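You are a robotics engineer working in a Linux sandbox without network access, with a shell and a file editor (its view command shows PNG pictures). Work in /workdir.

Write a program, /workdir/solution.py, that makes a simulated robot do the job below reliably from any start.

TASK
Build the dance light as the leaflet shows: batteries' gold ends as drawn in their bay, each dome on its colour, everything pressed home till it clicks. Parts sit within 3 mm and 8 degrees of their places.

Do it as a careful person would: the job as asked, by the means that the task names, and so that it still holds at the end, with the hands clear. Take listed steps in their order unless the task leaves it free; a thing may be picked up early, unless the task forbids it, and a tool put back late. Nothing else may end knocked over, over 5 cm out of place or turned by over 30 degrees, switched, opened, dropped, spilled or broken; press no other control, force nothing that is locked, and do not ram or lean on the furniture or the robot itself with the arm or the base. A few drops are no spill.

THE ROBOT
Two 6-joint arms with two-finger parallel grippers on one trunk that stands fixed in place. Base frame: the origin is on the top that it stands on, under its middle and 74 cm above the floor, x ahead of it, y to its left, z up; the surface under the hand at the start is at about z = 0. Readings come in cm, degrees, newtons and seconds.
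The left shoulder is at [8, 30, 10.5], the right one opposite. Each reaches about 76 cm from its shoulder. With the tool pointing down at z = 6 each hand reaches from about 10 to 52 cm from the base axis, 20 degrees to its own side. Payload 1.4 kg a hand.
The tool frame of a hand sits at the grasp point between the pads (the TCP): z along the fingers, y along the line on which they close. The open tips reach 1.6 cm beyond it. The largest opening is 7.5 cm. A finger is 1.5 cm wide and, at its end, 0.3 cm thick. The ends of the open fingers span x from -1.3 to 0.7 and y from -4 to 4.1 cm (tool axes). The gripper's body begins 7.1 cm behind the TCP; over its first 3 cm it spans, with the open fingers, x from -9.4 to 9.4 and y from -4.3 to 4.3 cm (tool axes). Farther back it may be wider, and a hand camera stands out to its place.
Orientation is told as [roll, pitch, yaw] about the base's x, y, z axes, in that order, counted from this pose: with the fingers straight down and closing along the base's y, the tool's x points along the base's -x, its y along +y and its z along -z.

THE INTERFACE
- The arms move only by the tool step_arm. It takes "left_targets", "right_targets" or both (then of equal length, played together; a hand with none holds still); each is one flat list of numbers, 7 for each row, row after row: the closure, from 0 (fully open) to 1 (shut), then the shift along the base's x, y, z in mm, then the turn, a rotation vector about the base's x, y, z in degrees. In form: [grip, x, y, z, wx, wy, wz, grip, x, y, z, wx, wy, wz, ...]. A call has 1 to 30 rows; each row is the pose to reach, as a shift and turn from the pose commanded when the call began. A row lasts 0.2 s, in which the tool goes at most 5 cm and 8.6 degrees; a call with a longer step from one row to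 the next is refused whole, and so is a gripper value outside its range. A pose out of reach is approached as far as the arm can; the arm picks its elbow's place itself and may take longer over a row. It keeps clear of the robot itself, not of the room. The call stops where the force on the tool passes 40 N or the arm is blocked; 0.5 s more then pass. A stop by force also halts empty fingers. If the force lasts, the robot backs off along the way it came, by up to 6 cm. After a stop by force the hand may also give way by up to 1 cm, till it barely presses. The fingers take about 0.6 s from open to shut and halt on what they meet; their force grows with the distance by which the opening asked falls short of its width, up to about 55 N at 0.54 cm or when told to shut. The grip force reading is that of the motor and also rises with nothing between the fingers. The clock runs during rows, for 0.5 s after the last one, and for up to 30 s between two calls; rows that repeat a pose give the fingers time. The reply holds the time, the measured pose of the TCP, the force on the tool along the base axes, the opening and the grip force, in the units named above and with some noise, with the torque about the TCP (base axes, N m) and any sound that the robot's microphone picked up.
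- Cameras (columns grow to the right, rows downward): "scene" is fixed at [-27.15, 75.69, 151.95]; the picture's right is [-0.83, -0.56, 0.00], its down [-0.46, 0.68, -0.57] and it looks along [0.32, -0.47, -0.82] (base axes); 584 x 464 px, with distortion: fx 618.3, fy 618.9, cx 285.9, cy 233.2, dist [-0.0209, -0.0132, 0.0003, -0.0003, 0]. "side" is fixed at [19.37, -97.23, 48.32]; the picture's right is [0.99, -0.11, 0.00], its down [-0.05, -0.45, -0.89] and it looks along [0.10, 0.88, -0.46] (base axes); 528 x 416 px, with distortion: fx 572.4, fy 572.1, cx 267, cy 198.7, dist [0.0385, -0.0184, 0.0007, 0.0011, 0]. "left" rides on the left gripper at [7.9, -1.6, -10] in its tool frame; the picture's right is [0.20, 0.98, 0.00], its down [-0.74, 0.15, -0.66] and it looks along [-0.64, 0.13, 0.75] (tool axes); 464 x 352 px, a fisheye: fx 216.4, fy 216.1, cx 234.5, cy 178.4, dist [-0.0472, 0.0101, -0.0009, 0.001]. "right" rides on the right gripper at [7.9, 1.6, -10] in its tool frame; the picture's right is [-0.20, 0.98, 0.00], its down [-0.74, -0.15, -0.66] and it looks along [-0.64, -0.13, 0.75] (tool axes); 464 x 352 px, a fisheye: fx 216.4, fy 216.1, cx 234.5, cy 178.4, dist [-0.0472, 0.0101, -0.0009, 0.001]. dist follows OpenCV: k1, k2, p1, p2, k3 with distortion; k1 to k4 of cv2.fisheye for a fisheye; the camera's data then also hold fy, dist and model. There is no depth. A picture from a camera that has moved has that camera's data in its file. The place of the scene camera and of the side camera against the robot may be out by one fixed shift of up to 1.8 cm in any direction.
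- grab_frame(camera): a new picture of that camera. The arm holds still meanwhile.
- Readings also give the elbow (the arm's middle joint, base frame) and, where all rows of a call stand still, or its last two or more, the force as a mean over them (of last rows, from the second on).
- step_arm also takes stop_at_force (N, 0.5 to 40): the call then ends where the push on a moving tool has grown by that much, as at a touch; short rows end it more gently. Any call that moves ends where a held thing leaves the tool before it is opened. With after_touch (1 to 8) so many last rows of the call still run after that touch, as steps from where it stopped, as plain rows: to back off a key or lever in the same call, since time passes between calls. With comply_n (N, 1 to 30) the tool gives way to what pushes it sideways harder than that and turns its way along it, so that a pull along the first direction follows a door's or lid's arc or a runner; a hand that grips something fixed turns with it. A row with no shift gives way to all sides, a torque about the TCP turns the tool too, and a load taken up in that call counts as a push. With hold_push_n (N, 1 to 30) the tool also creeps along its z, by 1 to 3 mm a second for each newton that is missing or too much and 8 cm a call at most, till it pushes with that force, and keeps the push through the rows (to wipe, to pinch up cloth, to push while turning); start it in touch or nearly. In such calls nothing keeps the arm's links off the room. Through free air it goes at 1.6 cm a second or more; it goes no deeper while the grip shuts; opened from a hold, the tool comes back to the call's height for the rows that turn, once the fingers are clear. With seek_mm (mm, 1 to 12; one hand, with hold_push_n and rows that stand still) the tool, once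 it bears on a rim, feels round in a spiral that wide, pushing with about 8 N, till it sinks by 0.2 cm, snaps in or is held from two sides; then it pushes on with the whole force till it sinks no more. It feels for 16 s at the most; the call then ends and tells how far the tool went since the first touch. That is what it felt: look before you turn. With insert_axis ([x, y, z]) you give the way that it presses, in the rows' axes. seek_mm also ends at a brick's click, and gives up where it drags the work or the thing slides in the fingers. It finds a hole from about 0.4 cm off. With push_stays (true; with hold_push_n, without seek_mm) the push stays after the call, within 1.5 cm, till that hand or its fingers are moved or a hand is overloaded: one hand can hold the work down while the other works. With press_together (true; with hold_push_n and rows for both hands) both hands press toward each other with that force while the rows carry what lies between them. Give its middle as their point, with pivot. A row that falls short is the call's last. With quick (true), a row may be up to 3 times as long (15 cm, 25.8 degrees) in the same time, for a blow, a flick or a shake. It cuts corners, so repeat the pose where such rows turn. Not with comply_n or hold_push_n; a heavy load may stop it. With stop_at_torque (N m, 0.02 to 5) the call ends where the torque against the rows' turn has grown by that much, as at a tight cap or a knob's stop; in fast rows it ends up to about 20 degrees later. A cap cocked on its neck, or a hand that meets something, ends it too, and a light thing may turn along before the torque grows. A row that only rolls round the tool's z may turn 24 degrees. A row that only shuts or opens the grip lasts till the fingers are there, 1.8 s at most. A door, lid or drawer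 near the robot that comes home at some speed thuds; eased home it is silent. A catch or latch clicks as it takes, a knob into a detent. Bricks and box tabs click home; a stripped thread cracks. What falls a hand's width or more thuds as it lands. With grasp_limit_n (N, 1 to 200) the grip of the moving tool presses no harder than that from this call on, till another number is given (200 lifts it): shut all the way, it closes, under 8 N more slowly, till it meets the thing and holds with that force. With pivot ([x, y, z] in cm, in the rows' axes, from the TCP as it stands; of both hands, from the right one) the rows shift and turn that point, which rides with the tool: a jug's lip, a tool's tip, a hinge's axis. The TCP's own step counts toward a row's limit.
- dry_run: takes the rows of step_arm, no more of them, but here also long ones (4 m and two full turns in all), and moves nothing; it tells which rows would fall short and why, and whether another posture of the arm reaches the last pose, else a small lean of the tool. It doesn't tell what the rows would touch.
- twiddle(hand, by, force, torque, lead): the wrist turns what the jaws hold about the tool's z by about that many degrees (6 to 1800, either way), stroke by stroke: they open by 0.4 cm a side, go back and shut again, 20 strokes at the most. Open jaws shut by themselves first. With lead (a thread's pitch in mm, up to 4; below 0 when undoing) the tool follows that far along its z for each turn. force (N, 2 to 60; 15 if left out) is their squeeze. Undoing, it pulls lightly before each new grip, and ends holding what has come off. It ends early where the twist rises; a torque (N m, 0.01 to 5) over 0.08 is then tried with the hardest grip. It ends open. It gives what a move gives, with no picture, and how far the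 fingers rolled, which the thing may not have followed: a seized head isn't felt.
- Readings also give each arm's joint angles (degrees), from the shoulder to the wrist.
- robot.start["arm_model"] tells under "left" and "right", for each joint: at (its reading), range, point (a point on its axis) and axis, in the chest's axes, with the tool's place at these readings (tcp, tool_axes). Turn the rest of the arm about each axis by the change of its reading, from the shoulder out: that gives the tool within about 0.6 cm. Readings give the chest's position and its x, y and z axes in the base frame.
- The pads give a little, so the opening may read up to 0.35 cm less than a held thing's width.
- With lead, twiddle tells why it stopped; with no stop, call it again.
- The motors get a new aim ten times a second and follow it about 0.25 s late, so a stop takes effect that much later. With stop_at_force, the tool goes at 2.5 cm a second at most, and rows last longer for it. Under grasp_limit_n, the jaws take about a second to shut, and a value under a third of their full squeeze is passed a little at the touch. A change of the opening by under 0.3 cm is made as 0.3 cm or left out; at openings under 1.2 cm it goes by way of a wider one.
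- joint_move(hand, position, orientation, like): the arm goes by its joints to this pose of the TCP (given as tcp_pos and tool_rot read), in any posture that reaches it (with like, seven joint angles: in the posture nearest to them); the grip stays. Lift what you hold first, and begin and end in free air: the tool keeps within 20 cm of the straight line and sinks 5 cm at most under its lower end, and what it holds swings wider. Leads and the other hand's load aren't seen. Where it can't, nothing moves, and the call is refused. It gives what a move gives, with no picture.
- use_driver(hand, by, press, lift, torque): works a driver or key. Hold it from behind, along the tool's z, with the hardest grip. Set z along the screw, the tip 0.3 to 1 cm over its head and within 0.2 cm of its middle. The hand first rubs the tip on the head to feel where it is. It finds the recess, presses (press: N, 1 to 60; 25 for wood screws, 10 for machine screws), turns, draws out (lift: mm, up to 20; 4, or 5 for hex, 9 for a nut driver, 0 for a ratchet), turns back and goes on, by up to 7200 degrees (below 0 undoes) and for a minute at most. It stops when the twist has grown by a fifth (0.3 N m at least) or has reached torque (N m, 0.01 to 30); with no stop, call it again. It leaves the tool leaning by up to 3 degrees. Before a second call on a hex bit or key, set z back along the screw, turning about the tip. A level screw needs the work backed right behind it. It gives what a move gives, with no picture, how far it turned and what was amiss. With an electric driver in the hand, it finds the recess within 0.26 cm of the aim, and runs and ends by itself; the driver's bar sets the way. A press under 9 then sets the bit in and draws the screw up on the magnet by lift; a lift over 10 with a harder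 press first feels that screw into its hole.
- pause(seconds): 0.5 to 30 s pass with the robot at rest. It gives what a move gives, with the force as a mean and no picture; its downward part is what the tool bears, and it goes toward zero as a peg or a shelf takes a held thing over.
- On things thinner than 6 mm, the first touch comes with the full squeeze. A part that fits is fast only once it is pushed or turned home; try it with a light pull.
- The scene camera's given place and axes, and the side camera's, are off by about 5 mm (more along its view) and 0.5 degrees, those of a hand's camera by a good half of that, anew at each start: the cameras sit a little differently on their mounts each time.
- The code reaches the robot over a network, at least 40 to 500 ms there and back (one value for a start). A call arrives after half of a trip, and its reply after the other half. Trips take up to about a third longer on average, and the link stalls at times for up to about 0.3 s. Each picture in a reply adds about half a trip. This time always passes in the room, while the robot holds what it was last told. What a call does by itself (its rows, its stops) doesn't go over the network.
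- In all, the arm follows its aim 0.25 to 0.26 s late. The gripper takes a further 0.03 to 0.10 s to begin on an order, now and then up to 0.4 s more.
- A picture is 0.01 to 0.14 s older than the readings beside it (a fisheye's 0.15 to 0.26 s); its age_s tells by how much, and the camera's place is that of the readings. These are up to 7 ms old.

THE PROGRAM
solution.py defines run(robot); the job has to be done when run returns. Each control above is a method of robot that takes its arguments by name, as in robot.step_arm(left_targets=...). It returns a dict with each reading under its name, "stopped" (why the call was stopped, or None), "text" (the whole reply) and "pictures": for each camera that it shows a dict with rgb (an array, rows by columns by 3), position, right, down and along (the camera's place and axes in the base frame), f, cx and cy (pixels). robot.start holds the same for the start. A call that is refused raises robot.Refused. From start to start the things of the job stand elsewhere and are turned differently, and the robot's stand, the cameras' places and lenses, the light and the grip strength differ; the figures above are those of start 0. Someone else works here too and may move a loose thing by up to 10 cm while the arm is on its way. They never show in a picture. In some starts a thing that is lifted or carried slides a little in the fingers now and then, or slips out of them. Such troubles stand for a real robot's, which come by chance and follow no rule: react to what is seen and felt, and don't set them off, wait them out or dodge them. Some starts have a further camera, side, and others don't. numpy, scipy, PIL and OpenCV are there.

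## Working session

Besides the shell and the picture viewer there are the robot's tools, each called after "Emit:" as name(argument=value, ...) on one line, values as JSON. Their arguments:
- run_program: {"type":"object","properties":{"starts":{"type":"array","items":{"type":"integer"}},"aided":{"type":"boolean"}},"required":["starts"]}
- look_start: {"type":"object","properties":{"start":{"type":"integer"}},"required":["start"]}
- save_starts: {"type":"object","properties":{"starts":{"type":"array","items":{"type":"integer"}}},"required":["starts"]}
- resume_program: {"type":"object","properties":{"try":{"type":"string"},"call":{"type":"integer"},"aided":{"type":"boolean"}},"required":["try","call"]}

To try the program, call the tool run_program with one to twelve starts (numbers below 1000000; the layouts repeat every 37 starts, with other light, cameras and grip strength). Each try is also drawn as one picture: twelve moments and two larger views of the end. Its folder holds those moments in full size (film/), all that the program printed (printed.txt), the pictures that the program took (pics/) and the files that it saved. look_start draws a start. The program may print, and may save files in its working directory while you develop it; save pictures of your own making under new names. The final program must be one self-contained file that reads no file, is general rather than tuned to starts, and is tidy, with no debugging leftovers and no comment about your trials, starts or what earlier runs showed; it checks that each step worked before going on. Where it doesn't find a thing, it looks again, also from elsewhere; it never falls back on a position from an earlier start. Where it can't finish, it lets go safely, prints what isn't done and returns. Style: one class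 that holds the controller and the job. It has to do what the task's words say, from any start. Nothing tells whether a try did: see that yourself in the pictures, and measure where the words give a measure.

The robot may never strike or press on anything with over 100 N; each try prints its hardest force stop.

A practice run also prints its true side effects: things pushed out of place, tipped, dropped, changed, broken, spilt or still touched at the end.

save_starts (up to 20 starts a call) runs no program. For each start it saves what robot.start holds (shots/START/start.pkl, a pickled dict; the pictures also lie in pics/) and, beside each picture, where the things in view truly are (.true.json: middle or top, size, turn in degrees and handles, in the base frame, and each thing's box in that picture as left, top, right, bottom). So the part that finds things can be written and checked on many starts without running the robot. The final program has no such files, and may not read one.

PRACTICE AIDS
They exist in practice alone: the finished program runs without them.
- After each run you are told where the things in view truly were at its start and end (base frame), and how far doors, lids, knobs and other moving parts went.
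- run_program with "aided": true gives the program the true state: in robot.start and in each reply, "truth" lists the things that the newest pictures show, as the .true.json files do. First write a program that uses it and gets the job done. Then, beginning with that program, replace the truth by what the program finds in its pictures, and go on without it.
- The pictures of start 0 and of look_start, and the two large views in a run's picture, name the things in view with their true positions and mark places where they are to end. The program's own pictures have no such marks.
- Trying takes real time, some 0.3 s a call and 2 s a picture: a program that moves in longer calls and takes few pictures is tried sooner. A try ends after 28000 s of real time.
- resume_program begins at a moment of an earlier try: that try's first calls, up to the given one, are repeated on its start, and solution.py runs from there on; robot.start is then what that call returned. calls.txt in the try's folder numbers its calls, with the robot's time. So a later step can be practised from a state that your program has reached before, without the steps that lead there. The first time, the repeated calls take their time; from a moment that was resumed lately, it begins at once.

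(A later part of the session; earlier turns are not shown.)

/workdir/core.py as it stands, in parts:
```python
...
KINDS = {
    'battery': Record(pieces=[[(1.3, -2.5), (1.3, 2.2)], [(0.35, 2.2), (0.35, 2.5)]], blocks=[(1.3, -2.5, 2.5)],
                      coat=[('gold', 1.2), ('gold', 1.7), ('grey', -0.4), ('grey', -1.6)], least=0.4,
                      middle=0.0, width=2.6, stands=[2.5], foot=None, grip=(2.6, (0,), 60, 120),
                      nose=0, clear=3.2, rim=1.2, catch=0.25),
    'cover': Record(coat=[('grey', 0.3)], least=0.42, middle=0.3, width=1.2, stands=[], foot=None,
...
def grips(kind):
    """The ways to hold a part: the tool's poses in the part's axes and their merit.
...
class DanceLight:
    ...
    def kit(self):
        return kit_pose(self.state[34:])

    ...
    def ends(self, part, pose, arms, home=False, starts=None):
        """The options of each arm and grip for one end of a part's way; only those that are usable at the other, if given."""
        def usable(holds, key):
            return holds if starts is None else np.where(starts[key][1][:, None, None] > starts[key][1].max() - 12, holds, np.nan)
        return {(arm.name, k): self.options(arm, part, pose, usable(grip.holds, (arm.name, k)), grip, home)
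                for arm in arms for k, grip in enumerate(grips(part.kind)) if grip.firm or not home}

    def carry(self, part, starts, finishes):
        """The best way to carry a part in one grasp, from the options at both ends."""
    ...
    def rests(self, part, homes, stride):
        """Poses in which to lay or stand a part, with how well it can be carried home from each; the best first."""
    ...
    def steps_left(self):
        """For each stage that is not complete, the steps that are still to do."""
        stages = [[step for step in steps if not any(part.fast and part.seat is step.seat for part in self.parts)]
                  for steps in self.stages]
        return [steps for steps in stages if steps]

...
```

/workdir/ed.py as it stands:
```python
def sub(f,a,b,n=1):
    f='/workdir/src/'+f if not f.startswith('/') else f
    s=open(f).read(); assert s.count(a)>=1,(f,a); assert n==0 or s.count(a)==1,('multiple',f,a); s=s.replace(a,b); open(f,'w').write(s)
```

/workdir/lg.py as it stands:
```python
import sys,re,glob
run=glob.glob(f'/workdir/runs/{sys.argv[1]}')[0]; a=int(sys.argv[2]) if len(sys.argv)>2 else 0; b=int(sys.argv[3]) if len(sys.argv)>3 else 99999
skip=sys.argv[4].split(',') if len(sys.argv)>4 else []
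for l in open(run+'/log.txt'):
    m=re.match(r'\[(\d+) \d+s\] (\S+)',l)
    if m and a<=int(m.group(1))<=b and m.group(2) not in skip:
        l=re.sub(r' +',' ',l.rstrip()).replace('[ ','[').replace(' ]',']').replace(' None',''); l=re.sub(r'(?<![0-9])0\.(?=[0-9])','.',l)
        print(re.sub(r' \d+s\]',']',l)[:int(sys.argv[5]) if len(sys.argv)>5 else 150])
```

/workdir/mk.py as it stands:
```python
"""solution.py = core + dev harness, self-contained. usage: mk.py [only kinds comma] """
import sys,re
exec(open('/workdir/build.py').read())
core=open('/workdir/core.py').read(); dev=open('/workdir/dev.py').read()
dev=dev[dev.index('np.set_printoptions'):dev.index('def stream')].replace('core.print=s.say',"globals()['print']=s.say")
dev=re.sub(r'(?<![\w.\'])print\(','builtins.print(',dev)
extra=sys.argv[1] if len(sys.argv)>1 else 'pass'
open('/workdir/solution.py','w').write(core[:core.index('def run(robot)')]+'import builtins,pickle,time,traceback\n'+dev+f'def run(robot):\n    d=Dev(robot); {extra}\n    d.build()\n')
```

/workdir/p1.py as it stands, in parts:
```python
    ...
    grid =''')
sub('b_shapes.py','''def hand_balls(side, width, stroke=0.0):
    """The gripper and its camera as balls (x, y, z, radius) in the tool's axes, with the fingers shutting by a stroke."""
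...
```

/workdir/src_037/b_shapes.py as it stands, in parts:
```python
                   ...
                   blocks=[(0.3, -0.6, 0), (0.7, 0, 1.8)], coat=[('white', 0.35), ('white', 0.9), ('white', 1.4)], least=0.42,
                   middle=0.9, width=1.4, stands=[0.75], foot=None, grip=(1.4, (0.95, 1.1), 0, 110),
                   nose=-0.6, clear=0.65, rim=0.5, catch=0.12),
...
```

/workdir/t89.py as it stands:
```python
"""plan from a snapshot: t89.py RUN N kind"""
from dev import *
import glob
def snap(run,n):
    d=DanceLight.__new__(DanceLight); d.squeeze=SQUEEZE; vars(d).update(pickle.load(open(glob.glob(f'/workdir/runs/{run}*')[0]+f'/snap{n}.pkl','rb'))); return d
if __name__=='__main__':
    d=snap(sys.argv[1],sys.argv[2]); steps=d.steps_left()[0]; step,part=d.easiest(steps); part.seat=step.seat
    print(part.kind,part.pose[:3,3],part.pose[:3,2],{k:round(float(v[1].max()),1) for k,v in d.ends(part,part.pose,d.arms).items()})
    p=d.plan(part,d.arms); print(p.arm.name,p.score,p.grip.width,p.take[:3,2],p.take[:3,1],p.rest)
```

View /workdir/runs/037_start63/film.png

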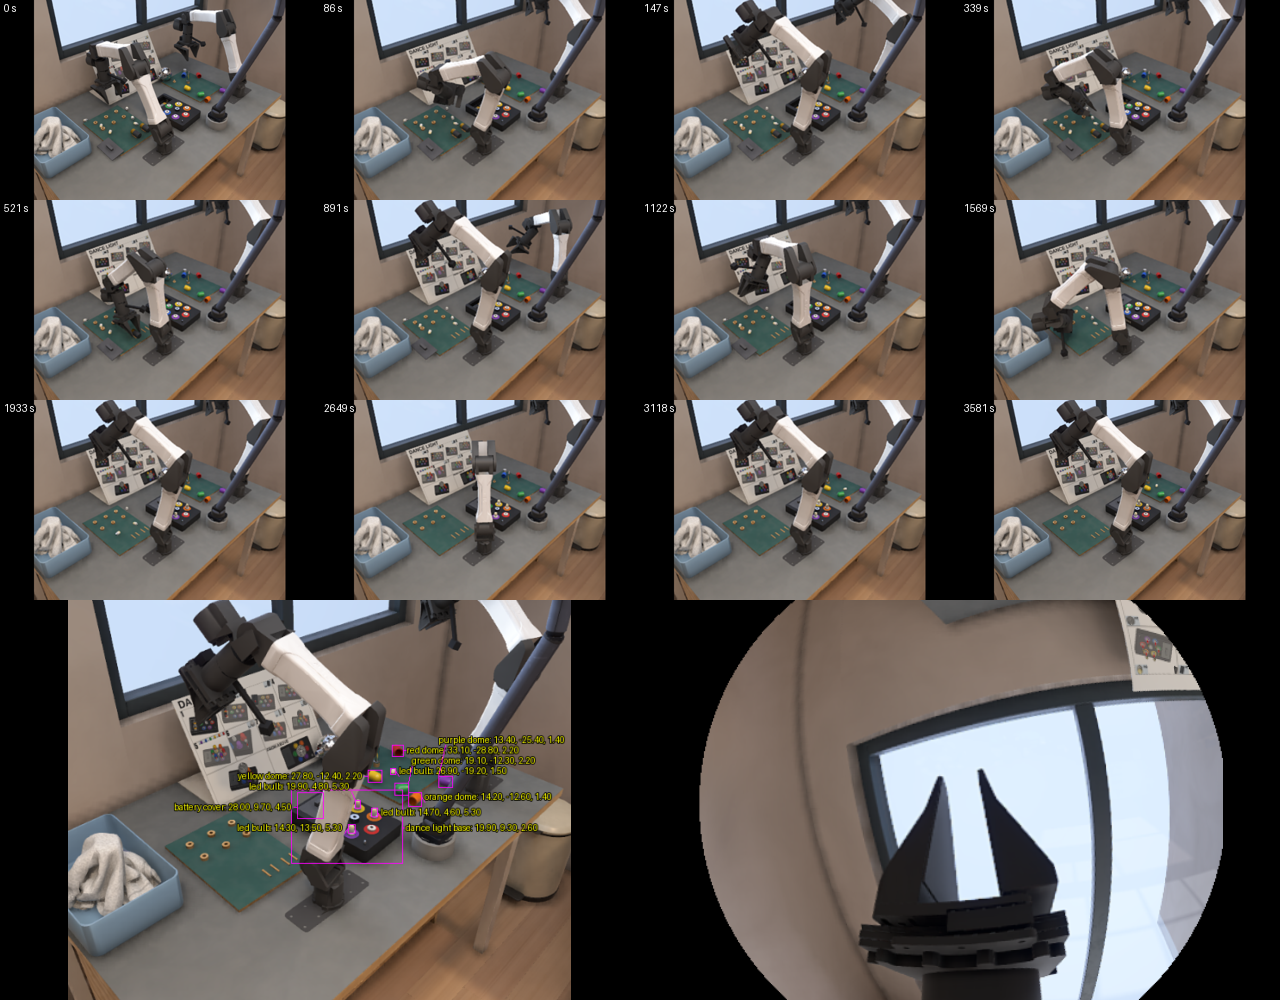

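```bash
cd /workdir; cat src/d_partvision.py
```

```text
# ---------------------------------------------------------------- seeing the parts

TINTS = np.array([[0.58, 1.0, 0.6], [0.58, -1.0, 0.6], [0.58, 0, -1.2]], np.float32)


def looks(view):
    """For each thing that a pixel may show, the pixels that look like it."""
    if not hasattr(view, 'looks'):
        rgb = balanced(view) + 1
        grey = (view.free > 0) & (np.ptp(rgb, axis=2) < 0.15 * rgb.max(2)) & (rgb.max(2) > 60)
        cast = np.median(rgb[grey], 0) if grey.any() else np.full(3, 100)
        rgb /= cast * np.clip(1, *np.array([0.9, 1.4]) * rgb[view.free > 0].mean() / cast.mean())
        hue, saturation, value = np.moveaxis(cv2.cvtColor(rgb, cv2.COLOR_RGB2HSV), -1, 0)
        around = cv2.morphologyEx(value, cv2.MORPH_OPEN, np.ones((25, 25), np.uint8))
        contrast = np.abs(value - cv2.GaussianBlur(value, (0, 0), 2)) / (value + 0.3)

        def tinted(low, high, least, most):
            return (hue > low) & (hue < high) & (saturation > least) & (saturation < most)
        masks = dict(colour_masks(view, 0.38), mat=tinted(150, 198, 0.16, 0.55), tub=tinted(198, 230, 0.16, 0.55),
                     wood=tinted(15, 55, 0.22, 0.6) & (value > 0.8), gold=tinted(25, 58, 0.45, 1),
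                     table=(saturation < 0.1) & (value > 0.5), paper=(saturation < 0.2) & (value > 1.15),
                     grey=saturation < 0.2, white=(saturation < 0.33) & (value > np.clip(1.3 * around, 0.9, 1.15)),
                     pale=np.clip(2.5 * (value - np.maximum(around, 0.75) - 0.15), 0, 1) * (saturation < 0.33),
                     glitter=np.clip(20 * contrast - 0.3, 0, 1) * (saturation < 0.5), edge=norm(edge_field(view) / 10000))
        view.looks = {name: np.uint8(mask * 255.0) for name, mask in masks.items()}
    return view.looks


def look_at(view, name, pixels):
    """From 0 to 1: how much the pixels have the named look."""
    return sample(looks(view)[name], pixels) * np.float32(1 / 255)


def edge_field(view):
    """For each pixel the doubled direction of its edge, as a vector that grows to length one with the contrast."""
    if not hasattr(view, 'edges'):
        tints = cv2.GaussianBlur(view.rgb.astype(np.float32), (0, 0), 1.0) @ TINTS
        across, down = cv2.Sobel(tints, -1, 1, 0, ksize=1), cv2.Sobel(tints, -1, 0, 1, ksize=1)
        xx, yy, xy = (across * across).sum(2), (down * down).sum(2), (across * down).sum(2)
        view.grain = np.percentile((xx + yy)[view.free > 0], 35)
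        field = np.dstack([xx - yy, 2 * xy]) / (xx + yy + 5 * view.grain + 30)[..., None]
        view.edges = np.round(field * 10000).astype(np.int16)
    return view.edges


def edge_match(view, pixels, normals):
    """From -1 to 1: how well the picture's edges run along an outline."""
    field = sample(edge_field(view), pixels) / 10000
    x, y = normals[..., 0], normals[..., 1]
    return field[..., 0] * (x * x - y * y) + field[..., 1] * 2 * x * y


def outline(view, kind, pose, spacing=0.16):
    """A part's outline in a picture: points in the part's axes, their pixels, and the outward normals there."""
    eye = frame(view.pose[:3, 3], pose[:3, 3] - view.pose[:3, 3])
    to_eye = invert(eye) @ pose
    hulls = []
    for piece in pieces(kind):
        local = apply(to_eye, piece)
        flat = (local[:, :2] / local[:, 2:] * to_eye[2, 3]).astype(np.float32)
        order = cv2.convexHull(flat, returnPoints=False)[:, 0]
        order = np.r_[order, order[0]]
        hulls.append((piece[order], flat[order]))
    points, tangents, counts, lens = [], [], [], apply(invert(pose), view.pose[:3, 3])
    for index, (corners, flat) in enumerate(hulls):
        run = np.r_[0, np.cumsum(norm(np.diff(flat, axis=0)) + 1e-6)]
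        marks = np.linspace(0, run[-1], int(np.clip(run[-1] / spacing, 8, 70 if kind == 'ball' else 110)), endpoint=False) + 0.03
        side = np.minimum(np.searchsorted(run, marks) - 1, len(run) - 2)
        share = ((marks - run[side]) / np.diff(run)[side])[:, None]
        spots, keep = flat[side] + share * np.diff(flat, axis=0)[side], np.ones(len(marks), bool)
        for other, (_, rim) in enumerate(hulls[:3] if kind == 'ball' else hulls):
            if kind == 'ball' and index > 2:  # the flat ends of its stub and its socket show against the ball too
                keep &= lens[2] / corners[0, 2] > 1.8
            elif other != index and kind != 'cover':
                along = unit(np.diff(rim, axis=0))
                away = spots[:, None] - rim[:-1]
                keep &= (away[..., 0] * along[:, 1] - away[..., 1] * along[:, 0]).max(1) > 0.06
        step = np.diff(corners, axis=0)[side]
        counts.append(len(marks))
        points.append((corners[side] + share * step)[keep])
        tangents.append(unit(step)[keep])
    bright = (np.arange(sum(map(len, points))) < len(points[0])) & (kind == 'bulb')
    points, tangents = np.vstack(points), np.vstack(tangents)
    if kind == 'bulb' and lens[2] < 0:  # its underside is dark metal, so the white ends at the near rim
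        mirror = np.eye(3) - 2 * np.outer(*[unit(lens * [1, 1, 0])] * 2)
        under = bright & (points[:, 2] < 1e-6)
        points[under], tangents[under] = points[under] @ mirror, tangents[under] @ mirror
    pixels = project(view, apply(pose, points))
    normals = unit(project(view, apply(pose, points + 0.01 * tangents)) - pixels)[:, ::-1] * [1, -1]
    seen = is_free(view, pixels)
    bright &= view.plain and eye[2, 2] < -0.5
    return Record(points=points[seen], pixels=pixels[seen], normals=normals[seen], bright=bright[seen],
                  share=seen.mean(), length=counts[0] * seen.mean())


def matches(views, kind, pose, shifts):
    """How well a part explains the edges in the pictures, at each of some small shifts from a pose."""
    total, weight = np.zeros(len(shifts)), 0.05
    for view in views:
        rim = outline(view, kind, pose)
        if len(rim.points):
            middle = middle_of(kind, pose)
            pixels = rim.pixels + (project(view, middle + shifts) - project(view, middle))[:, None]
            fit = edge_match(view, pixels, rim.normals)
            if rim.bright.any():
                inner, outer = (sample(view.rgb, pixels + k * rim.normals)[..., 0] + 15.0 for k in (-1.3, 1.3))
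                fit = np.where(rim.bright, np.minimum(fit, np.tanh(4 * np.log(inner / outer))), fit)
            total += rim.share * (fit - 0.3).sum(1) / rim.length
            weight += rim.share
    return 0.3 * weight / (weight + 0.1) + total / weight


def match(views, kind, pose):
    return matches(views, kind, pose, np.zeros((1, 3)))[0]


def scan(views, part, poses, reach, step, normal=Z, caution=0.04):
    """The poses, each shifted across the normal by up to reach to where it fits best; the best first."""
    steps = step * np.arange(-(reach // step), reach // step + 1)
    shifts = apply(frame(np.zeros(3), normal), np.stack(combinations(steps, steps, [0]), 1))
    found = []
    for pose in poses:
        fit = matches(views, part.kind, pose, shifts) - caution * norm(shifts) / reach
        pose = shift(shifts[fit.argmax()]) @ pose
        found.append((fit.max() + looks_right(views, part, pose), pose))
    return [pose for _, pose in sorted(found, key=lambda item: -item[0])]


def colour_steps(view, rim, reach):
    """Where across an outline the colour changes most, and by how much against the picture's grain."""
    steps = np.arange(-reach - 1, reach + 1.01, 0.25)
    line = rim.pixels[:, None] + steps[:, None] * rim.normals[:, None]
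    sideways = rim.normals[:, None, ::-1] * [1, -1]
    profile = sum(sample(view.rgb, line + k * sideways).astype(np.float32) for k in (-1, 0, 1)) @ TINTS / 3
    change = gaussian_filter1d(profile, 3, axis=1, order=1, mode='nearest')
    change = 8 * norm(change) * ~(rim.bright[:, None] & (change[..., 0] > 0))
    edge_field(view)
    change /= np.sqrt(view.grain + 6)
    favour = np.log(change + 0.1) - 0.35 * (steps / reach) ** 2
    peaks = (change[:, 4:-4] >= change[:, 3:-5]) & (change[:, 4:-4] >= change[:, 5:-3])
    peak = np.where(peaks, favour[:, 4:-4], -9).argmax(1) + 4
    before, top, after = (change[np.arange(len(peak)), peak + k] for k in (-1, 0, 1))
    offsets = steps[peak] + 0.25 * np.clip((before - after) / (2 * (before - 2 * top + after) - 1e-9), -1, 1)
    return offsets, top * peaks.any(1)


def refine(views, kind, pose, axes, spread, reaches=(0.3, 0.15, 0.1)):
    """Fits a part's outline to the pictures. It may shift and turn along the given axes by about the given spread."""
    change, rest = np.zeros(6), invert(axes) @ pose
    for search in reaches:
        pose = axes @ twist(change) @ rest
        nudged = np.array([axes @ twist(change + 1e-3 * e) @ rest for e in np.eye(6)])
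        normal, right = np.diag(1 / np.square(spread)), -change / np.square(spread)
        for view in views:
            rim = outline(view, kind, pose)
            if len(rim.points) < 6:
                continue
            reach = max(1.5, round(2 * search * view.focal[0] / norm(pose[:3, 3] - view.pose[:3, 3])) / 2)
            offsets, strength = colour_steps(view, rim, reach)
            slope = 1e3 * ((project(view, apply(nudged, rim.points)) - rim.pixels) * rim.normals).sum(-1).T
            slope = np.c_[slope, np.ones(len(slope))]
            weight = np.clip(strength / 3 - 0.6, 0, 1) / np.where((kind == 'ball') & (norm(rim.points) < 4), 1.1, 0.6) ** 2
            leeway = np.r_[0.07, 0.07, 0.07, 0.3, 0.3, 0.3, 0.3]
            step = np.zeros(7)
            for _ in range(3):
                trust = weight / (1 + ((offsets - slope @ step) / (0.3 * reach)) ** 2)
                mine, pull = slope.T @ (slope * trust[:, None]), slope.T @ (trust * offsets)
                step = np.linalg.solve(mine + np.diag(1 / np.r_[0.3, 0.3, 0.3, 10, 10, 10, 0.3] ** 2), pull)
            soften = np.linalg.inv(np.eye(7) + mine * leeway ** 2)
            normal, right = normal + (soften @ mine)[:6, :6], right + (soften @ pull)[:6]
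        change = change + np.linalg.solve(normal, right)
    return axes @ twist(change) @ rest


def swatch(views, pose, radius, height):
    """The mean colour of a band round a part."""
    total, weight = np.full(3, 1e-3), 1e-5
    for view in views:
        eye = apply(invert(pose), view.pose[:3, 3])
        angle = np.radians(heading(eye) + np.array([-30, 0, 30]))
        pixels = project(view, apply(pose, np.c_[radius * np.cos(angle), radius * np.sin(angle), np.full(3, height)]))
        shares = is_free(view, pixels) * (1.01 - unit(eye)[2] ** 2)
        total, weight = total + shares @ sample(view.rgb, pixels), weight + shares.sum()
    return total / weight


def warmth(colour):
    return ((colour[0] + colour[1]) / 2 - colour[2]) / (colour.max() + 10)


def hole_below(views, pose):
    """Above zero if the lower end of the knob shows a dark hole and the upper end none."""
    total = 0
    for view in views:
        facing = unit(view.pose[:3, 3] - pose[:3, 3]) @ pose[:3, 2]
        face = np.vstack([circle(radius, 1.8 * (facing > 0), 8) for radius in (0.15, 0.7)])
        pixels = project(view, apply(pose, face))
        if is_free(view, pixels).all():
            middle, rim = sample(view.rgb, pixels).reshape(2, -1).mean(1) + 10
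            total -= facing * (0.88 - middle / rim)
    return total


def looks_right(views, part, pose):
    """A mark, about zero if all is well, for how the part's colours and its two ends suit the pose."""
    wrong, count = 0, 1e-3
    for view in views:
        across = KINDS[part.kind].width * unit(np.cross(pose[:3, 2], view.pose[:3, 3] - pose[:3, 3]))
        for look, height in KINDS[part.kind].coat:
            pixels = project(view, apply(pose, height * Z) + np.outer([-0.25, 0, 0.25], across))
            free = is_free(view, pixels)
            wrong, count = wrong + free @ (1 - look_at(view, look or part.colour, pixels)), count + free.sum()
    mark = -0.6 * wrong / count
    if part.kind == 'bulb':
        mark += 0.15 * np.tanh(12 * (warmth(swatch(views, pose, 0.6, 1.5)) - warmth(swatch(views, pose, 0.7, 0.5))))
    if part.kind == 'knob':
        mark += 0.15 * np.tanh(5 * hole_below(views, pose) - 10 * max(abs(warmth(swatch(views, pose, 1.0, 0.9))) - 0.06, 0))
    return mark


def merit_of(views, part, pose):
    return match(views, part.kind, pose) + looks_right(views, part, pose)


def globe_marks(view, centres):
    """How well the ball's globe suits a picture at each of the centres."""
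    ring = apply(frame(np.zeros(3), centres[0] - view.pose[:3, 3]), circle(1, 0, 60))
    inner, rim, outer = (project(view, centres[:, None] + radius * ring) for radius in (3.3, 3.97, 4.6))
    marks = edge_match(view, rim, unit(outer - inner)) + (look_at(view, 'glitter', inner) - look_at(view, 'glitter', outer)) / 2
    return (marks * is_free(view, rim)).mean(1)


def stub_marks(view, centre, ways):
    """How well the ball's stub suits a picture if it points each of the ways from the globe's centre."""
    eye = unit(view.pose[:3, 3] - centre)
    height, side = combinations((4.3, 4.7, 5.1, 5.5), (-0.95, -0.45, 0, 0.45, 0.95))
    offsets = height[:, None] * ways[:, None] + side[:, None] * unit(np.cross(ways, eye))[:, None]
    pixels = project(view, centre + offsets)
    beside = norm(np.cross(unit(centre + offsets - view.pose[:3, 3]), centre - view.pose[:3, 3])) > 4.1
    weight = np.where(beside, 1, 0.3 * (offsets @ eye > 0)) * is_free(view, pixels) * np.where(abs(side) > 0.9, 1, 0.5)
    marks = edge_match(view, pixels, unit(pixels[:, -1:] - pixels[:, -5:-4])) - 0.2
    return (weight * marks).mean(1) * norm(np.cross(ways, eye))


def end_marks(view, centre, ways):
    """How well the smooth end of the stub, or the dark hole of the socket, suits a picture if the stub points each way."""
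    facing = ways @ unit(view.pose[:3, 3] - centre)
    across = unit(np.cross(ways, (0.6, 0.8, 0.01)))
    ring = circle(1, 0, 14)[:, :2] @ np.stack([across, np.cross(ways, across)], 1)
    ends = centre + ways * np.where(facing > 0, 5.85, -4.25)[:, None]
    middle, face, rim = (project(view, ends[:, None] + radius * ring) for radius in (0.2, 0.65, 0.93))
    inner, outer = (sample(view.rgb, pixels).mean(2) + 15.0 for pixels in (middle, face))
    plain = 0.5 - 4 * np.abs(np.log(outer * np.roll(outer, 7, 1) / inner.mean(1)[:, None] ** 2)).mean(1)
    holed = 0.5 * np.tanh(2 * np.log(outer.min(1) / inner.max(1)))
    marks = edge_match(view, rim, unit(rim - middle)).mean(1) - 0.2 + np.where(facing > 0, np.maximum(plain, -0.5), holed)
    return 0.4 * np.maximum(marks, 0) * np.clip(3 * abs(facing) - 1, 0, 1) * is_free(view, rim).mean(1)


def locate_ball(views, place, levels, reach):
    """As locate, for the ball, which may rest at any tilt: first its globe, then its stub."""
    def find_globe(heights):
        centres = np.stack(combinations(*(place[:2, None] + reach * steps), np.unique(levels[:, None] + heights)), 1)
        marks = np.mean([globe_marks(view, centres) for view in views], 0)
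        return centres[marks.argmax()], marks.max()
    steps, count, stands = np.arange(-1, 1.01, 0.1), np.arange(5000), KINDS['ball'].stands
    ways = (turn(2, 137.508 * count) @ turn(1, np.degrees(np.arccos(1 - 1.7 * count / len(count)))))[:, :3, 2]
    centre, marks = find_globe([BALL_LYING, max(stands)])[0], 0
    for view in views:
        nudges = apply(frame(np.zeros(3), centre - view.pose[:3, 3]), np.stack(combinations(steps, steps, [0]), 1))
        seen = centre + nudges[(globe_marks(view, centre + nudges) - 0.1 * norm(nudges) ** 2).argmax()]
        marks = marks + stub_marks(view, seen, ways) + end_marks(view, seen, ways)
    way = ways[marks.argmax()]
    upright = angle_between(way, Z) < 10
    centre, fit = find_globe(stands if upright else [BALL_LYING])
    return frame(centre, Z if upright else way), fit, marks.max() - marks[angle_between(ways, way) > 25].max()


def locate(views, part, place, levels, reach, step, tips=(0,)):
    """Finds how a part rests on one of the levels near a place.

    Gives the pose, how well it fits, and by how much that is better than with the part turned quite otherwise.
    """
    kind, rivals = part.kind, []
    if kind == 'ball':
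        return locate_ball(views, place, levels, reach)
    poses = (shift(*place[:2], levels)[:, None] @ resting_poses(kind, step, tips)).reshape(-1, 4, 4)
    for pose in scan(views, part, poses, reach, max(0.12, reach / 15)):
        if len(rivals) < 4 and all(angle_between(pose[:3, 2], other[:3, 2]) + 60 * abs(pose[2, 3] - other[2, 3]) > 40
                                   for other in rivals):
            rivals.append(pose)
    poses = [refine(views, kind, pose, shift(middle_of(kind, pose)), [0.2, 0.2, 0.1, 0.5, 0.5, 10], (0.2, 0.15, 0.1))
             for pose in rivals]
    merits = np.array([merit_of(views, part, pose) for pose in poses])
    pose = poses[merits.argmax()]
    others = angle_between(np.array(poses)[:, :3, 2], pose[:3, 2]) > 50
    return pose, merits.max(), merits.max() - merits[others].max(initial=0)


def locate_closely(views, part, levels):
    """As locate, near where the part is thought to be; it may also lean on something."""
    kind, place = part.kind, middle_of(part.kind, part.pose)
    pose, fit, lead = locate(views, part, place, levels, 1.2, 15)
    if fit < KINDS[kind].least + 0.1:
        place = middle_of(kind, locate(views, part, place, levels, 2.6, 20)[0])
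        pose, fit, lead = max((pose, fit, lead), locate(views, part, place, levels, 1.0, 15), key=lambda found: found[1])
    if kind == 'ball':
        pose = refine(views, kind, pose, shift(pose[:3, 3]), [0.2, 0.2, 0.06] + 3 * [0.5 if pose[2, 2] > 0.99 else 4])
        return pose, min(fit, match(views, kind, pose) + 0.2), lead
    if kind == 'bulb' and len(levels) == 1 and fit > KINDS[kind].least:
        return pose, fit, lead
    if fit < 0.7 and kind in ('bulb', 'dome', 'battery'):
        pose, fit, lead = max((pose, fit, lead), locate(views, part, place, levels, 1.2, 20, (-24, 24)),
                              key=lambda found: found[1] - 0.06 * (found[0] is not pose))
    leaning = refine(views, kind, pose, shift(middle_of(kind, pose)), [0.3, 0.3, 0.3, 12, 12, 12], (0.3, 0.2, 0.15, 0.1))
    gain = merit_of(views, part, leaning) - fit
    return (leaning, fit + gain, lead) if gain > 0.06 else (pose, fit, lead)
```

```bash
cd /workdir; export OMP_NUM_THREADS=1 OPENBLAS_NUM_THREADS=1; python3 - <<'E'
from ed import sub
sub('b_shapes.py',"middle=0.9, width=1.4, stands=[0.75], foot=None,","middle=0.9, width=1.4, stands=[0.75], foot=0.6,")
E
python3 mk.py "d.limit=5000; d.only=('bulb','dome'); d.resume=('037_start63',1019)"; time python3 t89.py 037_start63 1019
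```

```text
bulb [37.78 23.54  0.69] [ 0.78 -0.63  0.  ] {('left', 0): 4.3, ('left', 1): 4.9, ('left', 2): 0.9, ('right', 0): -inf, ('right', 1): -inf, ('right', 2): -inf}
left -9.653066493887653 1.4 [ 0. -0. -1.] [ 0.63  0.78 -0.  ] [[ 0.   -0.87  0.5  39.55]
 [ 0.    0.5   0.87  7.22]
 [-1.    0.    0.    0.7 ]
 [ 0.    0.    0.    1.  ]]
real	0m11.048s
user	0m10.187s
sys	0m0.748s
```

```bash
cd /workdir; export OMP_NUM_THREADS=1 OPENBLAS_NUM_THREADS=1; cat > t84.py <<'E'
from t89 import *
d=snap('037_start63',1019); d.note=lambda *a:None
steps=d.steps_left()[0]; step=steps[0]; part=[p for p in d.parts if p.kind=='bulb' and not p.built][0]; part.seat=step.seat
print(KINDS['bulb'].foot)
homes=d.ends(part,d.kit@part.seat,d.arms,True)
starts=d.ends(part,part.pose,d.arms)
R=d.rests(part,homes,40)
print(len(R))
for w,pose in R[:40:3]:
    p=d.carry(part,starts,d.ends(part,pose,d.arms,starts=starts))
    print(round(w,1),pose[:3,3],pose[:3,2],round(p.score,1),p.arm.name,p.take[:3,2],p.leave[:3,2])
g=grips('bulb')[0]
t,sc=starts['left',0]
print([(l,round(sc[g.leans==l].max(),1)) for l in np.unique(g.leans) if np.isfinite(sc[g.leans==l].max())])
E
python3 t84.py
```

```text
0.6
35
11.1 [38.   4.   0.6] [0. 0. 1.] -inf left [ 0.27 -0.22 -0.94] [0.94 0.   0.34]
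11.1 [34.  -2.   0.6] [0. 0. 1.] -inf left [ 0.27 -0.22 -0.94] [0.94 0.   0.34]
11.1 [28.  40.   1.4] [0. 0. 1.] -inf left [ 0.27 -0.22 -0.94] [0.94 0.   0.34]
11.1 [40.   6.   0.6] [0. 0. 1.] -inf left [ 0.27 -0.22 -0.94] [0.94 0.   0.34]
11.1 [26.  38.   1.4] [0. 0. 1.] -inf left [ 0.27 -0.22 -0.94] [0.94 0.   0.34]
10.9 [ 42.  -36.    0.6] [0. 0. 1.] -inf left [ 0.27 -0.22 -0.94] [0.94 0.   0.34]
10.9 [ 26.  -38.    0.6] [0. 0. 1.] -inf left [ 0.27 -0.22 -0.94] [0.94 0.   0.34]
-7.2 [39.55  5.22  0.7 ] [0.5  0.87 0.  ] 8.5 left [ 0. -0. -1.] [ 0. -0. -1.]
-7.2 [35.55  7.22  0.7 ] [0.5  0.87 0.  ] 8.5 left [ 0. -0. -1.] [ 0. -0. -1.]
-7.2 [22.78 39.55  1.5 ] [-0.87  0.5   0.  ] 8.4 left [ 0. -0. -1.] [ 0.  0. -1.]
-7.2 [38.  13.1  0.7] [0. 1. 0.] 7.6 left [-0.07  0.05 -1.  ] [ 0.   -0.09 -1.  ]
-7.2 [38.   3.1  0.7] [0. 1. 0.] -0.5 left [ 0.07  0.08 -0.99] [ 0.1   0.   -0.99]
[(np.int64(-110), np.float64(3.0)), (np.int64(-105), np.float64(3.4)), (np.int64(-100), np.float64(3.5)), (np.int64(-95), np.float64(3.8)), (np.int64(-90), np.float64(4.1)), (np.int64(-85), np.float64(4.3)), (np.int64(-80), np.float64(3.9)), (np.int64(-75), np.float64(0.4)), (np.int64(-70), np.float64(-5.8))]
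```

Emit:
resume_program(try="037_start63", call=1019)

```text
start 63: the program ran to its end; ended at 3233 s after 431 calls; force stops 0; side effects: none; picture: runs/038_start63/film.png
truly, at the start (base frame, cm): dance light base middle [19.9, 9.3, 2.6], turned -177.0 degrees; battery middle [20.5, 33.2, 2.1], turned -90.0 degrees; battery middle [20.5, 27.6, 2.1], turned -90.0 degrees; battery cover middle [22.1, 46.5, 1.5], turned -92.0 degrees; led bulb middle [26.1, 28.2, 1.5], turned 111.0 degrees; led bulb middle [46.0, 43.3, 0.8], turned -59.0 degrees; led bulb middle [39.1, 23.0, 0.7], turned -130.0 degrees; led bulb middle [36.5, 40.7, 1.5], turned -134.0 degrees; led bulb middle [30.1, 40.3, 1.5], turned -139.0 degrees; led bulb middle [30.5, 26.5, 1.5], turned -114.0 degrees; red dome middle [33.1, -28.8, 2.2], turned -123.0 degrees; orange dome middle [14.2, -12.6, 1.4], turned 5.0 degrees; yellow dome middle [27.9, -12.3, 2.2], turned 93.0 degrees; green dome middle [19.1, -12.3, 2.2], turned -29.0 degrees; blue dome middle [39.4, -22.8, 2.2], turned -150.0 degrees; purple dome middle [13.4, -25.4, 1.4], turned 105.0 degrees
truly, at the end (base frame, cm): dance light base middle [19.9, 9.3, 2.6], turned -177.0 degrees; battery middle [27.8, 12.2, 2.1], turned -177.0 degrees; battery middle [28.1, 7.2, 2.1], turned -177.0 degrees; battery cover middle [27.9, 9.7, 4.5], turned 2.0 degrees; led bulb middle [19.9, 4.8, 5.3], turned -48.0 degrees; led bulb middle [19.4, 13.8, 5.3], turned -112.0 degrees; led bulb middle [11.9, 8.9, 5.3], turned 16.0 degrees; led bulb middle [14.2, 13.5, 5.3], turned 71.0 degrees; led bulb middle [14.7, 4.6, 5.3], turned -45.0 degrees; led bulb middle [22.3, 9.4, 5.3], turned 70.0 degrees; red dome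 middle [11.9, 8.9, 5.8], turned 27.0 degrees; orange dome middle [14.7, 4.6, 5.8], turned 131.0 degrees; yellow dome middle [19.9, 4.8, 5.8], turned -45.0 degrees; green dome middle [22.3, 9.4, 5.8], turned 86.0 degrees; blue dome middle [19.4, 13.8, 5.8], turned 63.0 degrees; purple dome middle [14.2, 13.5, 5.8], turned -158.0 degrees
[431] The dance light is built.
```

```bash
cd /workdir; python3 lg.py 038_start63 0 500 "kit press" 200 | head -150
```

```text
[2] ===== bulb [8. 0. 4.65] [37.78 23.54 .69]
[9] inspect 2 [-.13 -.41 -.01] [.81 -.58 0.] .51 .1
[12] inspect 3 [-.06 -.22 .06] [.81 -.59 0.] .47 .23
[15] inspect 4 [-.13 -.12 .12] [.76 -.65 0.] .56 .31
[15] plan left [39.55 5.22 .7] -9.65 1.4 [0. -0. -1.] [0. -0. -1.] [30.35 32.39 86.21 55.94 91.71 91.37]
[19] hover [.1 -.25 .14] .62 .14
[25] shut 1.26 [-.14 -.18 1.36]
[40] inspect 2 [-.19 .14 .04] [.51 .86 0.] .63 .16
[40] plan left [40. 18. .6] 2.89 1.4 [-.39 -.66 -.64] [.2 .61 -.77] [43.39 38.41 91.74 63.9 127.69 -57.51]
[45] hover [.23 -.2 .13] .46 -.22
[48] shut 1.26 [.03 -.16 1.29]
[63] inspect 2 [.12 -.07 .14] [-0. 0. 1.] .84 .76
[63] plan left True 11.23 1.4 [0. -0. -1.] [0. 0. -1.] [73.66 -2.71 119.85 57.41 92.3 38.68]
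[67] hover [.16 .15 .06] .89 .15
[73] shut 1.26 [.29 .04 .98]
[80] held [.07 .12 .03] 1.48 .64 1.26
[83] peck [0. 0. 0.] [-.06 .11 .22] 6.5 .29 .03
[84] snap bulb
[84] press 18 [-.02 .04 -.16] [-.4 1.6 18.6] True
[88] ===== dome yellow [.2 4.5 4.] [28.35 -12.57 2.27]
[96] inspect 2 [.14 .04 .02] [-1. -.06 .01] .9 .3
[96] plan right True 8.05 2.8 [.63 .04 -.77] [-.38 .66 -.64] [43.07 14.54 126.69 24.27 41.82 109.84]
[100] hover [-.03 -.01 -.04] .88 -.0
[103] shut 2.63 [-.06 -.02 .74]
[110] held [.02 .05 -.01] 1.72 .79 2.63
[115] peck [0. 0. 0.] [-.03 .02 .07] 5.1 .72 .08
[116] snap dome yellow
[116] press 18 [-.09 -.25 -.53] [1.9 -1.3 19.5] True
[120] ===== dome red [8. 0. 4.] [30.53 -28.14 2.32]
[125] inspect 2 [-.07 .12 .01] [.85 -.53 .01] .93 .18
[125] plan right [24. -14. .8] 1.8 2.8 [-.3 .58 -.75] [.75 -.33 -.57] [69.17 -.29 135.23 49.75 145.32 95.12]
[129] hover [.05 -.06 .05] .88 -.0
[132] shut 2.63 [-.06 -.01 1.29]
[149] inspect 2 [.06 .04 .1] [-0. .01 1.] .94 .07
[152] inspect 3 [.01 .02 .08] [-0. .01 1.] .94 .19
[152] plan right True 12.1 2.8 [0. -.01 -1.] [0. 0. -1.] [74.78 25.43 86.07 68.59 90.26 98.65]
[157] hover [.11 .03 0.] .89 -.0
[162] shut 2.63 [-.01 -.05 .93]
[169] held [-0. .05 .1] 1.31 .72 2.63
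[174] peck [0. 0. 0.] [.09 -.04 .17] 4.9 .58 .06
[175] snap dome red
[175] press 18 [.1 -.05 -.31] [-.6 .2 18.8] True
[179] ===== dome orange [5.4 4.5 4.] [12.87 -11.28 1.44]
[185] inspect 2 [.03 .05 .08] [.1 -.99 .01] .85 .17
[185] plan right [26. -16. .8] -3.82 2.8 [-.22 .68 -.7] [.22 -.67 -.71] [61.17 34.3 103. 77.31 121.66 -37.62]
[189] hover [.02 .04 -.12] .77 -.0
[195] shut 2.7 [.19 -.02 1.4]
[211] inspect 2 [.04 -.14 .11] [-0. .01 1.] .91 .18
[211] plan right True 12.28 2.8 [0. -.01 -1.] [0. 0. -1.] [80.16 26.74 84.12 69.19 90.25 -40.01]
[215] hover [.06 .01 0.] .89 -.07
[219] shut 2.63 [-0. -.08 .9]
[226] held [-.06 .04 .09] .78 .75 2.63
[229] peck [0. 0. -0.] [-.03 -.03 .17] 8.5 .6 .07
[230] snap dome orange
[230] press 18 [-.03 .03 -.26] [.4 -.8 18.3] True
[234] ===== dome green [-2.4 0. 4.] [17.15 -14.11 2.27]
[240] inspect 2 [.12 -.07 .05] [.46 .89 .01] .8 .22
[240] plan right [18.61 -16.8 2.2] 6.23 2.8 [0. .01 -1.] [0. -0. -1.] [40.91 .37 126.1 54.37 90.29 10.74]
[244] hover [-.01 -0. 0.] .79 -.0
[250] shut 2.63 [-.11 -.14 .82]
[266] inspect 2 [-.01 .16 .11] [.86 .51 -0.] .74 .21
[266] plan left True 9.32 2.8 [-.66 -.39 -.64] [-.2 -.61 -.77] [21.07 -8.64 142.97 38.55 51.5 94.94]
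[270] hover [-.04 -.25 -.02] .59 -.07
[275] shut 2.63 [-.05 .04 .77]
[282] held [-.14 -.06 -.08] 1.05 .8 2.63
[286] peck [0. 0. -0.] [-.15 -.03 .25] 5.3 .35 .04
[287] snap dome green
[287] press 18 [-.35 .19 -.33] [2.5 -1.5 18.1] True
[291] ===== dome blue [.2 -4.5 4.] [37.46 -21.71 2.22]
[298] inspect 2 [-.01 .1 .05] [.5 -.87 0.] .89 .14
[298] plan right [18.61 -16.8 2.2] 7.48 2.8 [0. -0. -1.] [0. -0. -1.] [40.94 .39 126.06 54.36 90.3 10.71]
[302] hover [.04 .05 .06] .86 -.0
[307] shut 2.63 [.03 -.18 .91]
[324] inspect 2 [.03 .07 .05] [.86 .51 -0.] .87 .24
[324] plan left True 10.18 2.8 [-.66 -.39 -.64] [-.43 -.48 -.77] [15.58 2.71 133.83 59.84 56.46 57.72]
[328] hover [-.05 -.24 .09] .62 -.06
[332] shut 2.59 [.08 -.01 .98]
[340] held [-.19 .01 -.07] 1.09 .74 2.59
[345] peck [0. 0. -0.] [-.05 .08 .1] 5.2 .65 .07
[346] snap dome blue
[346] press 18 [.08 .2 -.41] [1.5 .6 18.5] True
[350] ===== dome purple [5.4 -4.5 4.] [10.65 -26.2 1.47]
[357] inspect 2 [-.02 .04 -.03] [.97 .25 .01] .86 .21
[357] plan right [18.61 -14.8 2.2] 3.13 2.8 [-.36 -.29 -.89] [-.37 -.21 -.91] [41.35 26.92 101.88 76.58 85.68 9.83]
[361] hover [.05 .05 -.02] .83 -.0
[364] shut 2.66 [-.1 .01 1.2]
[381] inspect 2 [0. .26 .01] [.86 .51 .01] .89 .23
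[381] plan left [28. 34. .8] 9.83 2.8 [-.66 -.39 -.65] [-.07 .64 -.77] [25.92 14.01 129.6 55.17 125.08 -50.13]
[386] hover [-.06 -.26 .13] .63 -.0
[389] shut 2.63 [-.29 .02 .74]
[403] inspect 2 [.05 -.02 .15] [-.01 -.01 1.] .86 .14
[403] plan left True 12.46 2.8 [.01 .01 -1.] [0. 0. -1.] [60.32 -13.02 129.08 58.67 92.04 49.44]
[407] hover [.12 .44 .24] .81 -.03
[410] shut 2.66 [-.13 -.04 .7]
[417] held [-.05 .16 -0.] 1.8 .66 2.66
[422] peck [0. 0. 0.] [-.06 .05 .14] 7.5 .59 .07
[423] snap dome purple
[423] press 18 [-.1 .05 -.15] [.8 -.4 18.8] True
[431] The dance light is built.
```

```bash
cd /workdir; cat t97.py; cat src/c_kitvision.py | sed -n 1,200p
```

```text
"""kit sightings of a run, cached; batch fit with extra terms"""
from dev import *
import sys,os,glob
def sightings(run):
    f=f'sv/{run}.sight'
    if os.path.exists(f): return pickle.load(open(f,'rb'))
    S=[]
    for v in views(run):
        if v.call>640: break
        if v.held and v.held['kind']=='dome': break
        if v.held and v.held['kind']=='cover' or norm(v.pose[:3,3]-[*v.state[34:36],4])>30 and v.call>40: continue
        kit,m=find_kit(v,[])
        if kit is None: continue
        fit=fit_discs(v,align_to_spots(v,kit,m,[]),kit_solids(np.eye(4))[4:])
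        if fit: S.append(Record(call=v.call,side=1 if v.arm=='left' else -1,q=v.q,seat=v.seat,camera=fit[0],spread=fit[1],state=v.state))
    pickle.dump(S,open(f,'wb')); return S
def torques(side,q):
    frames = links(side, q); points, axes = joint_axes(side, frames)
    centres = [(points[..., k, :] + points[..., k + 1, :]) / 2 for k in (1, 2, 3)]+[points[..., 4, :], (frames[6] @ [-TCP[0], 0, -10, 1])[..., :3]]
    torque = np.zeros(np.shape(q))
    for k, (centre, mass) in enumerate(zip(centres, LINK_MASSES)):
        torque[..., :k + 2] += (np.cross((centre[..., None, :] - points) / 100, -9.81 * mass * Z) * axes).sum(-1)[..., :k + 2]
    return torque
def fit(S,side,extra):
    S=[s for s in S if s.side==side]; Q=np.array([s.q for s in S]); T=torques(side,Q); C=invert(np.array([s.camera for s in S]))
    W=np.array([np.linalg.inv(np.linalg.cholesky(s.spread+np.diag(ARM_NOISE**2))) for s in S])
    def miss(x):
        e=x[:17]; q=Q+extra(x[20:],Q,T)
        return untwist(shift(-HUB)@invert(kit_pose(x[17:20]))@true_tool(side,e,q)@S[0].seat@twist(e[11:])@C@shift(HUB))
    x0=np.r_[np.zeros(17),S[-1].state[34:],np.zeros(12)]
    r=least_squares(lambda x:np.r_[(W@miss(x)[...,None]).ravel(),x[:17]/ARM_SPREAD,x[20:]/1],x0,loss='soft_l1',f_scale=2)
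    return r,miss(r.x),Q,T
if __name__=='__main__':
  for run in sys.argv[1:]:
    S=sightings(run)
    for side in (1,-1):
        r,m,Q,T=fit(S,side,lambda p,Q,T:0)
        r2,m2,_,_=fit(S,side,lambda p,Q,T:p[:6]*np.tanh(T/.1)+p[6:]*T*.1)
        print(run,side,len(Q),'cost %.0f -> %.0f'%(r.cost,r2.cost),'rms',np.sqrt((m**2).mean(0)),np.sqrt((m2**2).mean(0)),'\n   p',r2.x[21:26],r2.x[27:32],'j4',r.x[3].round(1))
        if len(sys.argv)==2 and side==1:
            for a,q,t in list(zip(m,Q,T))[:12]: print(a,q.round(0),t[1:5])
# ---------------------------------------------------------------- seeing the base

def camera_pose(picture):
    pose = shift(picture['position'])
    u, _, v = np.linalg.svd(np.c_[picture['right'], picture['down'], picture['along']])
    pose[:3, :3] = u @ v
    return pose


def make_view(picture):
    """A picture with its lens told as a polynomial in the ray's angle; `free` marks the pixels that show the room."""
    dist, rgb = picture['dist'], np.ascontiguousarray(picture['rgb'])
    free = np.zeros(rgb.shape[:2], np.uint8)
    free[3:-3, 3:-3] = 1
    if picture['model'] == 'fisheye':
        lens = np.r_[dist[::-1], 1]
        rows, columns = np.indices(free.shape)
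        free[np.hypot(columns - free.shape[1] / 2, rows - free.shape[0] / 2) > 0.475 * free.shape[1]] = 0
    else:
        angle = np.linspace(0.01, 0.6, 40)
        flat = np.tan(angle)
        lens = np.polyfit(angle ** 2, flat * np.polyval([dist[4], dist[1], dist[0], 1], flat ** 2) / angle, 3)
    return Record(rgb=rgb, field=free, free=free, lens=lens, pose=camera_pose(picture), plain=True,
                  focal=np.array([picture['f'], picture['fy']]), centre=np.array([picture['cx'], picture['cy']]))


def blank_out(view, points, grow=3):
    """Marks the outline of the points as hidden."""
    hull = cv2.convexHull(np.round(project(view, points)).astype(np.int32))
    cv2.fillConvexPoly(view.free, hull, 0)
    cv2.polylines(view.free, [hull], True, 0, 2 * grow + 1)


def mask_hand(view, width, grow=3):
    """The picture with the pixels marked that the gripper may hide."""
    masked = Record(**{**vars(view), 'free': view.field.copy()})
    for sign in (1, -1):
        blank_out(masked, apply(view.tool, finger_points(width, sign)), grow)
    blank_out(masked, apply(view.tool, np.stack(combinations((-10, 1), (-4.6, 0, 4.6), (-7, -10)), 1)))
    return masked


def is_free(view, pixels):
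    return sample(view.free, pixels) > 0


def table_greys(view):
    """The tints that the camera gives to the grey table in front of the robot."""
    pixels = project(view, np.stack(combinations(np.arange(10, 45, 3), np.arange(-30, 31, 3), [0]), 1))
    colours = sample(view.rgb, pixels)[is_free(view, pixels)] + 1.0
    tints = colours / colours.mean(1, keepdims=True)
    return tints[(np.abs(tints - 1) < [0.18, 0.06, 0.18]).all(1) & (colours.mean(1) > 55)]


def balanced(view):
    """The picture without its grain and the camera's colour cast."""
    return cv2.GaussianBlur(view.rgb, (0, 0), 0.8).astype(np.float32) / view.cast


def colour_masks(view, least=0.5):
    """The pixels that have each of the six colours."""
    hsv = cv2.cvtColor(balanced(view) / 255, cv2.COLOR_RGB2HSV)
    hue, saturation, value = np.moveaxis(hsv, -1, 0)
    return {colour: ((hue - low) % 360 < (high - low) % 360) & (value > 0.2) & (view.free > 0)
            & (saturation > {'orange': 0.6, 'yellow': 0.5}.get(colour, least)) for colour, (low, high) in HUES.items()}


def blobs(view, mask, height):
    """Patches of a mask, each with its place on a level plane and the area that it turns to the camera."""
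    found = []
    for contour in cv2.findContours(mask.astype(np.uint8), cv2.RETR_EXTERNAL, cv2.CHAIN_APPROX_NONE)[0]:
        hull = cv2.convexHull(contour)
        moments = cv2.moments(hull)
        if moments['m00'] > 6:
            pixel = np.array([moments['m10'], moments['m01']]) / moments['m00']
            place = on_level(view, pixel, height)
            scale = view.focal[0] / norm(place - view.pose[:3, 3])
            found.append(Record(pixel=pixel, place=place, area=moments['m00'] / scale ** 2, hull=hull[:, 0]))
    return found


def find_kit(view, domed):
    """The rough pose of the base from the ring of colours, and the pixels of the discs that were matched."""
    spots = [[blob for blob in blobs(view, mask, TOP + 1.4 * (colour in domed)) if 2 < blob.area < 22]
             for colour, mask in colour_masks(view).items()]
    best = (3.0, None, None)
    for i, j in zip(*np.triu_indices(6, 1)):
        for a in spots[i]:
            for b in spots[j]:
                span, ideal = b.place - a.place, SOCKETS[j] - SOCKETS[i]
                scale = norm(span) / norm(ideal)
                if not 0.75 < scale < 1.3:
                    continue
                spin = turn(2, heading(span) - heading(ideal))
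                places = a.place + scale * apply(spin, SOCKETS - SOCKETS[i])
                matches, score = {}, 0
                for k, candidates in enumerate(spots):
                    misses = [norm((blob.place - places[k])[:2]) for blob in candidates]
                    if misses and min(misses) < 1.5:
                        matches[k] = candidates[int(np.argmin(misses))].pixel
                        score += 1 - 0.3 * min(misses)
                if score > best[0]:
                    best = (score, shift(*places.mean(0)[:2], 0) @ spin @ shift(-HUB[0], 0, 0), matches)
    return best[1:]


def find_edges(image, pixels, normals, reach):
    """Where along each normal the image falls most steeply, and how steeply."""
    steps = np.arange(-reach - 1, reach + 1.01, 0.25)
    profile = sample(image, pixels[:, None] + steps[:, None] * normals[:, None])
    fall = -4 * gaussian_filter1d(profile, 3, axis=1, order=1, mode='nearest')
    peak = fall[:, 4:-4].argmax(1) + 4
    before, top, after = (fall[np.arange(len(peak)), peak + k] for k in (-1, 0, 1))
    return steps[peak] + 0.25 * np.clip((before - after) / (2 * (before - 2 * top + after) - 1e-9), -1, 1), top


def about_hub(six):
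    return shift(HUB) @ twist(six) @ shift(-HUB)


def align_to_spots(view, kit, matches, domed):
    """The camera's pose in the base's own axes that puts the matched colours where they are seen."""
    start = invert(kit) @ view.pose
    points = np.array([SOCKETS[k] + 1.4 * Z * (list(HUES)[k] in domed) for k in matches])
    pixels = np.array(list(matches.values()))

    def misfit(six):
        return np.r_[(project(moved(view, about_hub(six) @ start), points) - pixels).ravel() / 1.5, six[:3], six[3:] / 3]
    return about_hub(least_squares(misfit, np.zeros(6), loss='soft_l1').x) @ start


def fit_discs(view, camera, solids):
    """Refines the camera's pose in the base's own axes on the rims of the coloured discs.

    Gives the pose and its covariance, or None where too little of the rims is found.
    """
    outward = np.tile(circle(1, 0, 48), (6, 1))
    points = np.repeat(SOCKETS, 48, 0) + DISC_RADIUS * outward
    seen = ~hidden(moved(view, camera), points, solids) & is_free(view, project(moved(view, camera), points))
    points, outward = points[seen], outward[seen]
    if len(points) < 40:
        return None
    rgb = view.rgb.astype(np.float32)
    chroma = rgb.max(2) - rgb.min(2)
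    for reach in (6, 3, 2):
        here = moved(view, camera)
        pixels = project(here, points)
        tangent = project(here, points + 0.01 * np.cross(Z, outward)) - pixels
        normals = unit(tangent[:, ::-1] * [1, -1])
        across = 100 * ((project(here, points + 0.01 * outward) - pixels) * normals).sum(1)
        normals *= np.sign(across)[:, None]
        offsets, strength = find_edges(chroma, pixels, normals, reach)
        good = (strength > 8) & (np.abs(across) > 3)
        edges = (pixels + offsets[:, None] * normals)[good]

        def misfit(x):
            rims = project(moved(view, about_hub(x) @ camera), points[good])
            return np.r_[(((rims - edges) * normals[good]).sum(1) + x[6]) / 0.2, x[:3], x[3:6] / 3, x[6]]
        fit = least_squares(misfit, np.zeros(7), loss='cauchy')
        camera = about_hub(fit.x) @ camera
    fitting = (np.abs(fit.fun[:-7]) < 3).sum()
    if fitting < max(35, 0.55 * (np.abs(across) > 3).sum()):
        return None
    return camera, 4 * np.linalg.inv(fit.jac.T @ fit.jac)[:6, :6]


# ---------------------------------------------------------------- where the hands truly are

# What is unknown about an arm: the zeros of its joints, the place and tilt of its foot, and its camera's seat.
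ARM_SPREAD = np.r_[1, 1, 1, 2.5, 2.5, 2.5, 0.7, 0.7, 0.7, 0.7, 0.7, 0.3, 0.3, 0.3, 0.3, 0.3, 0.3]
ARM_NOISE = np.array([0.04, 0.04, 0.04, 0.12, 0.12, 0.12])


def foot(side, errors):
    return shift(6, 30 * side, 0) @ twist(np.r_[errors[6:11], 0]) @ shift(-6, -30 * side, 0)


def true_tool(side, errors, q):
    """Where the tool is at given joint readings."""
    return foot(side, errors) @ links(side, q + errors[:6] + droop(side, q))[6]


def readings_for(side, errors, tool):
    """The joint readings at which the tool is truly at the given poses."""
    q = solve_joints(side, invert(foot(side, errors)) @ tool) - errors[:6]
    return q - droop(side, q)


def kit_pose(three):
    return shift(three[0], three[1], 0) @ turn(2, three[2]) @ shift(-HUB[0], 0, 0)


def jacobian(function, x, step=1e-3):
    value = function(x)
    return np.stack([(function(x + step * e) - value) / step for e in np.eye(len(x))], 1)
```

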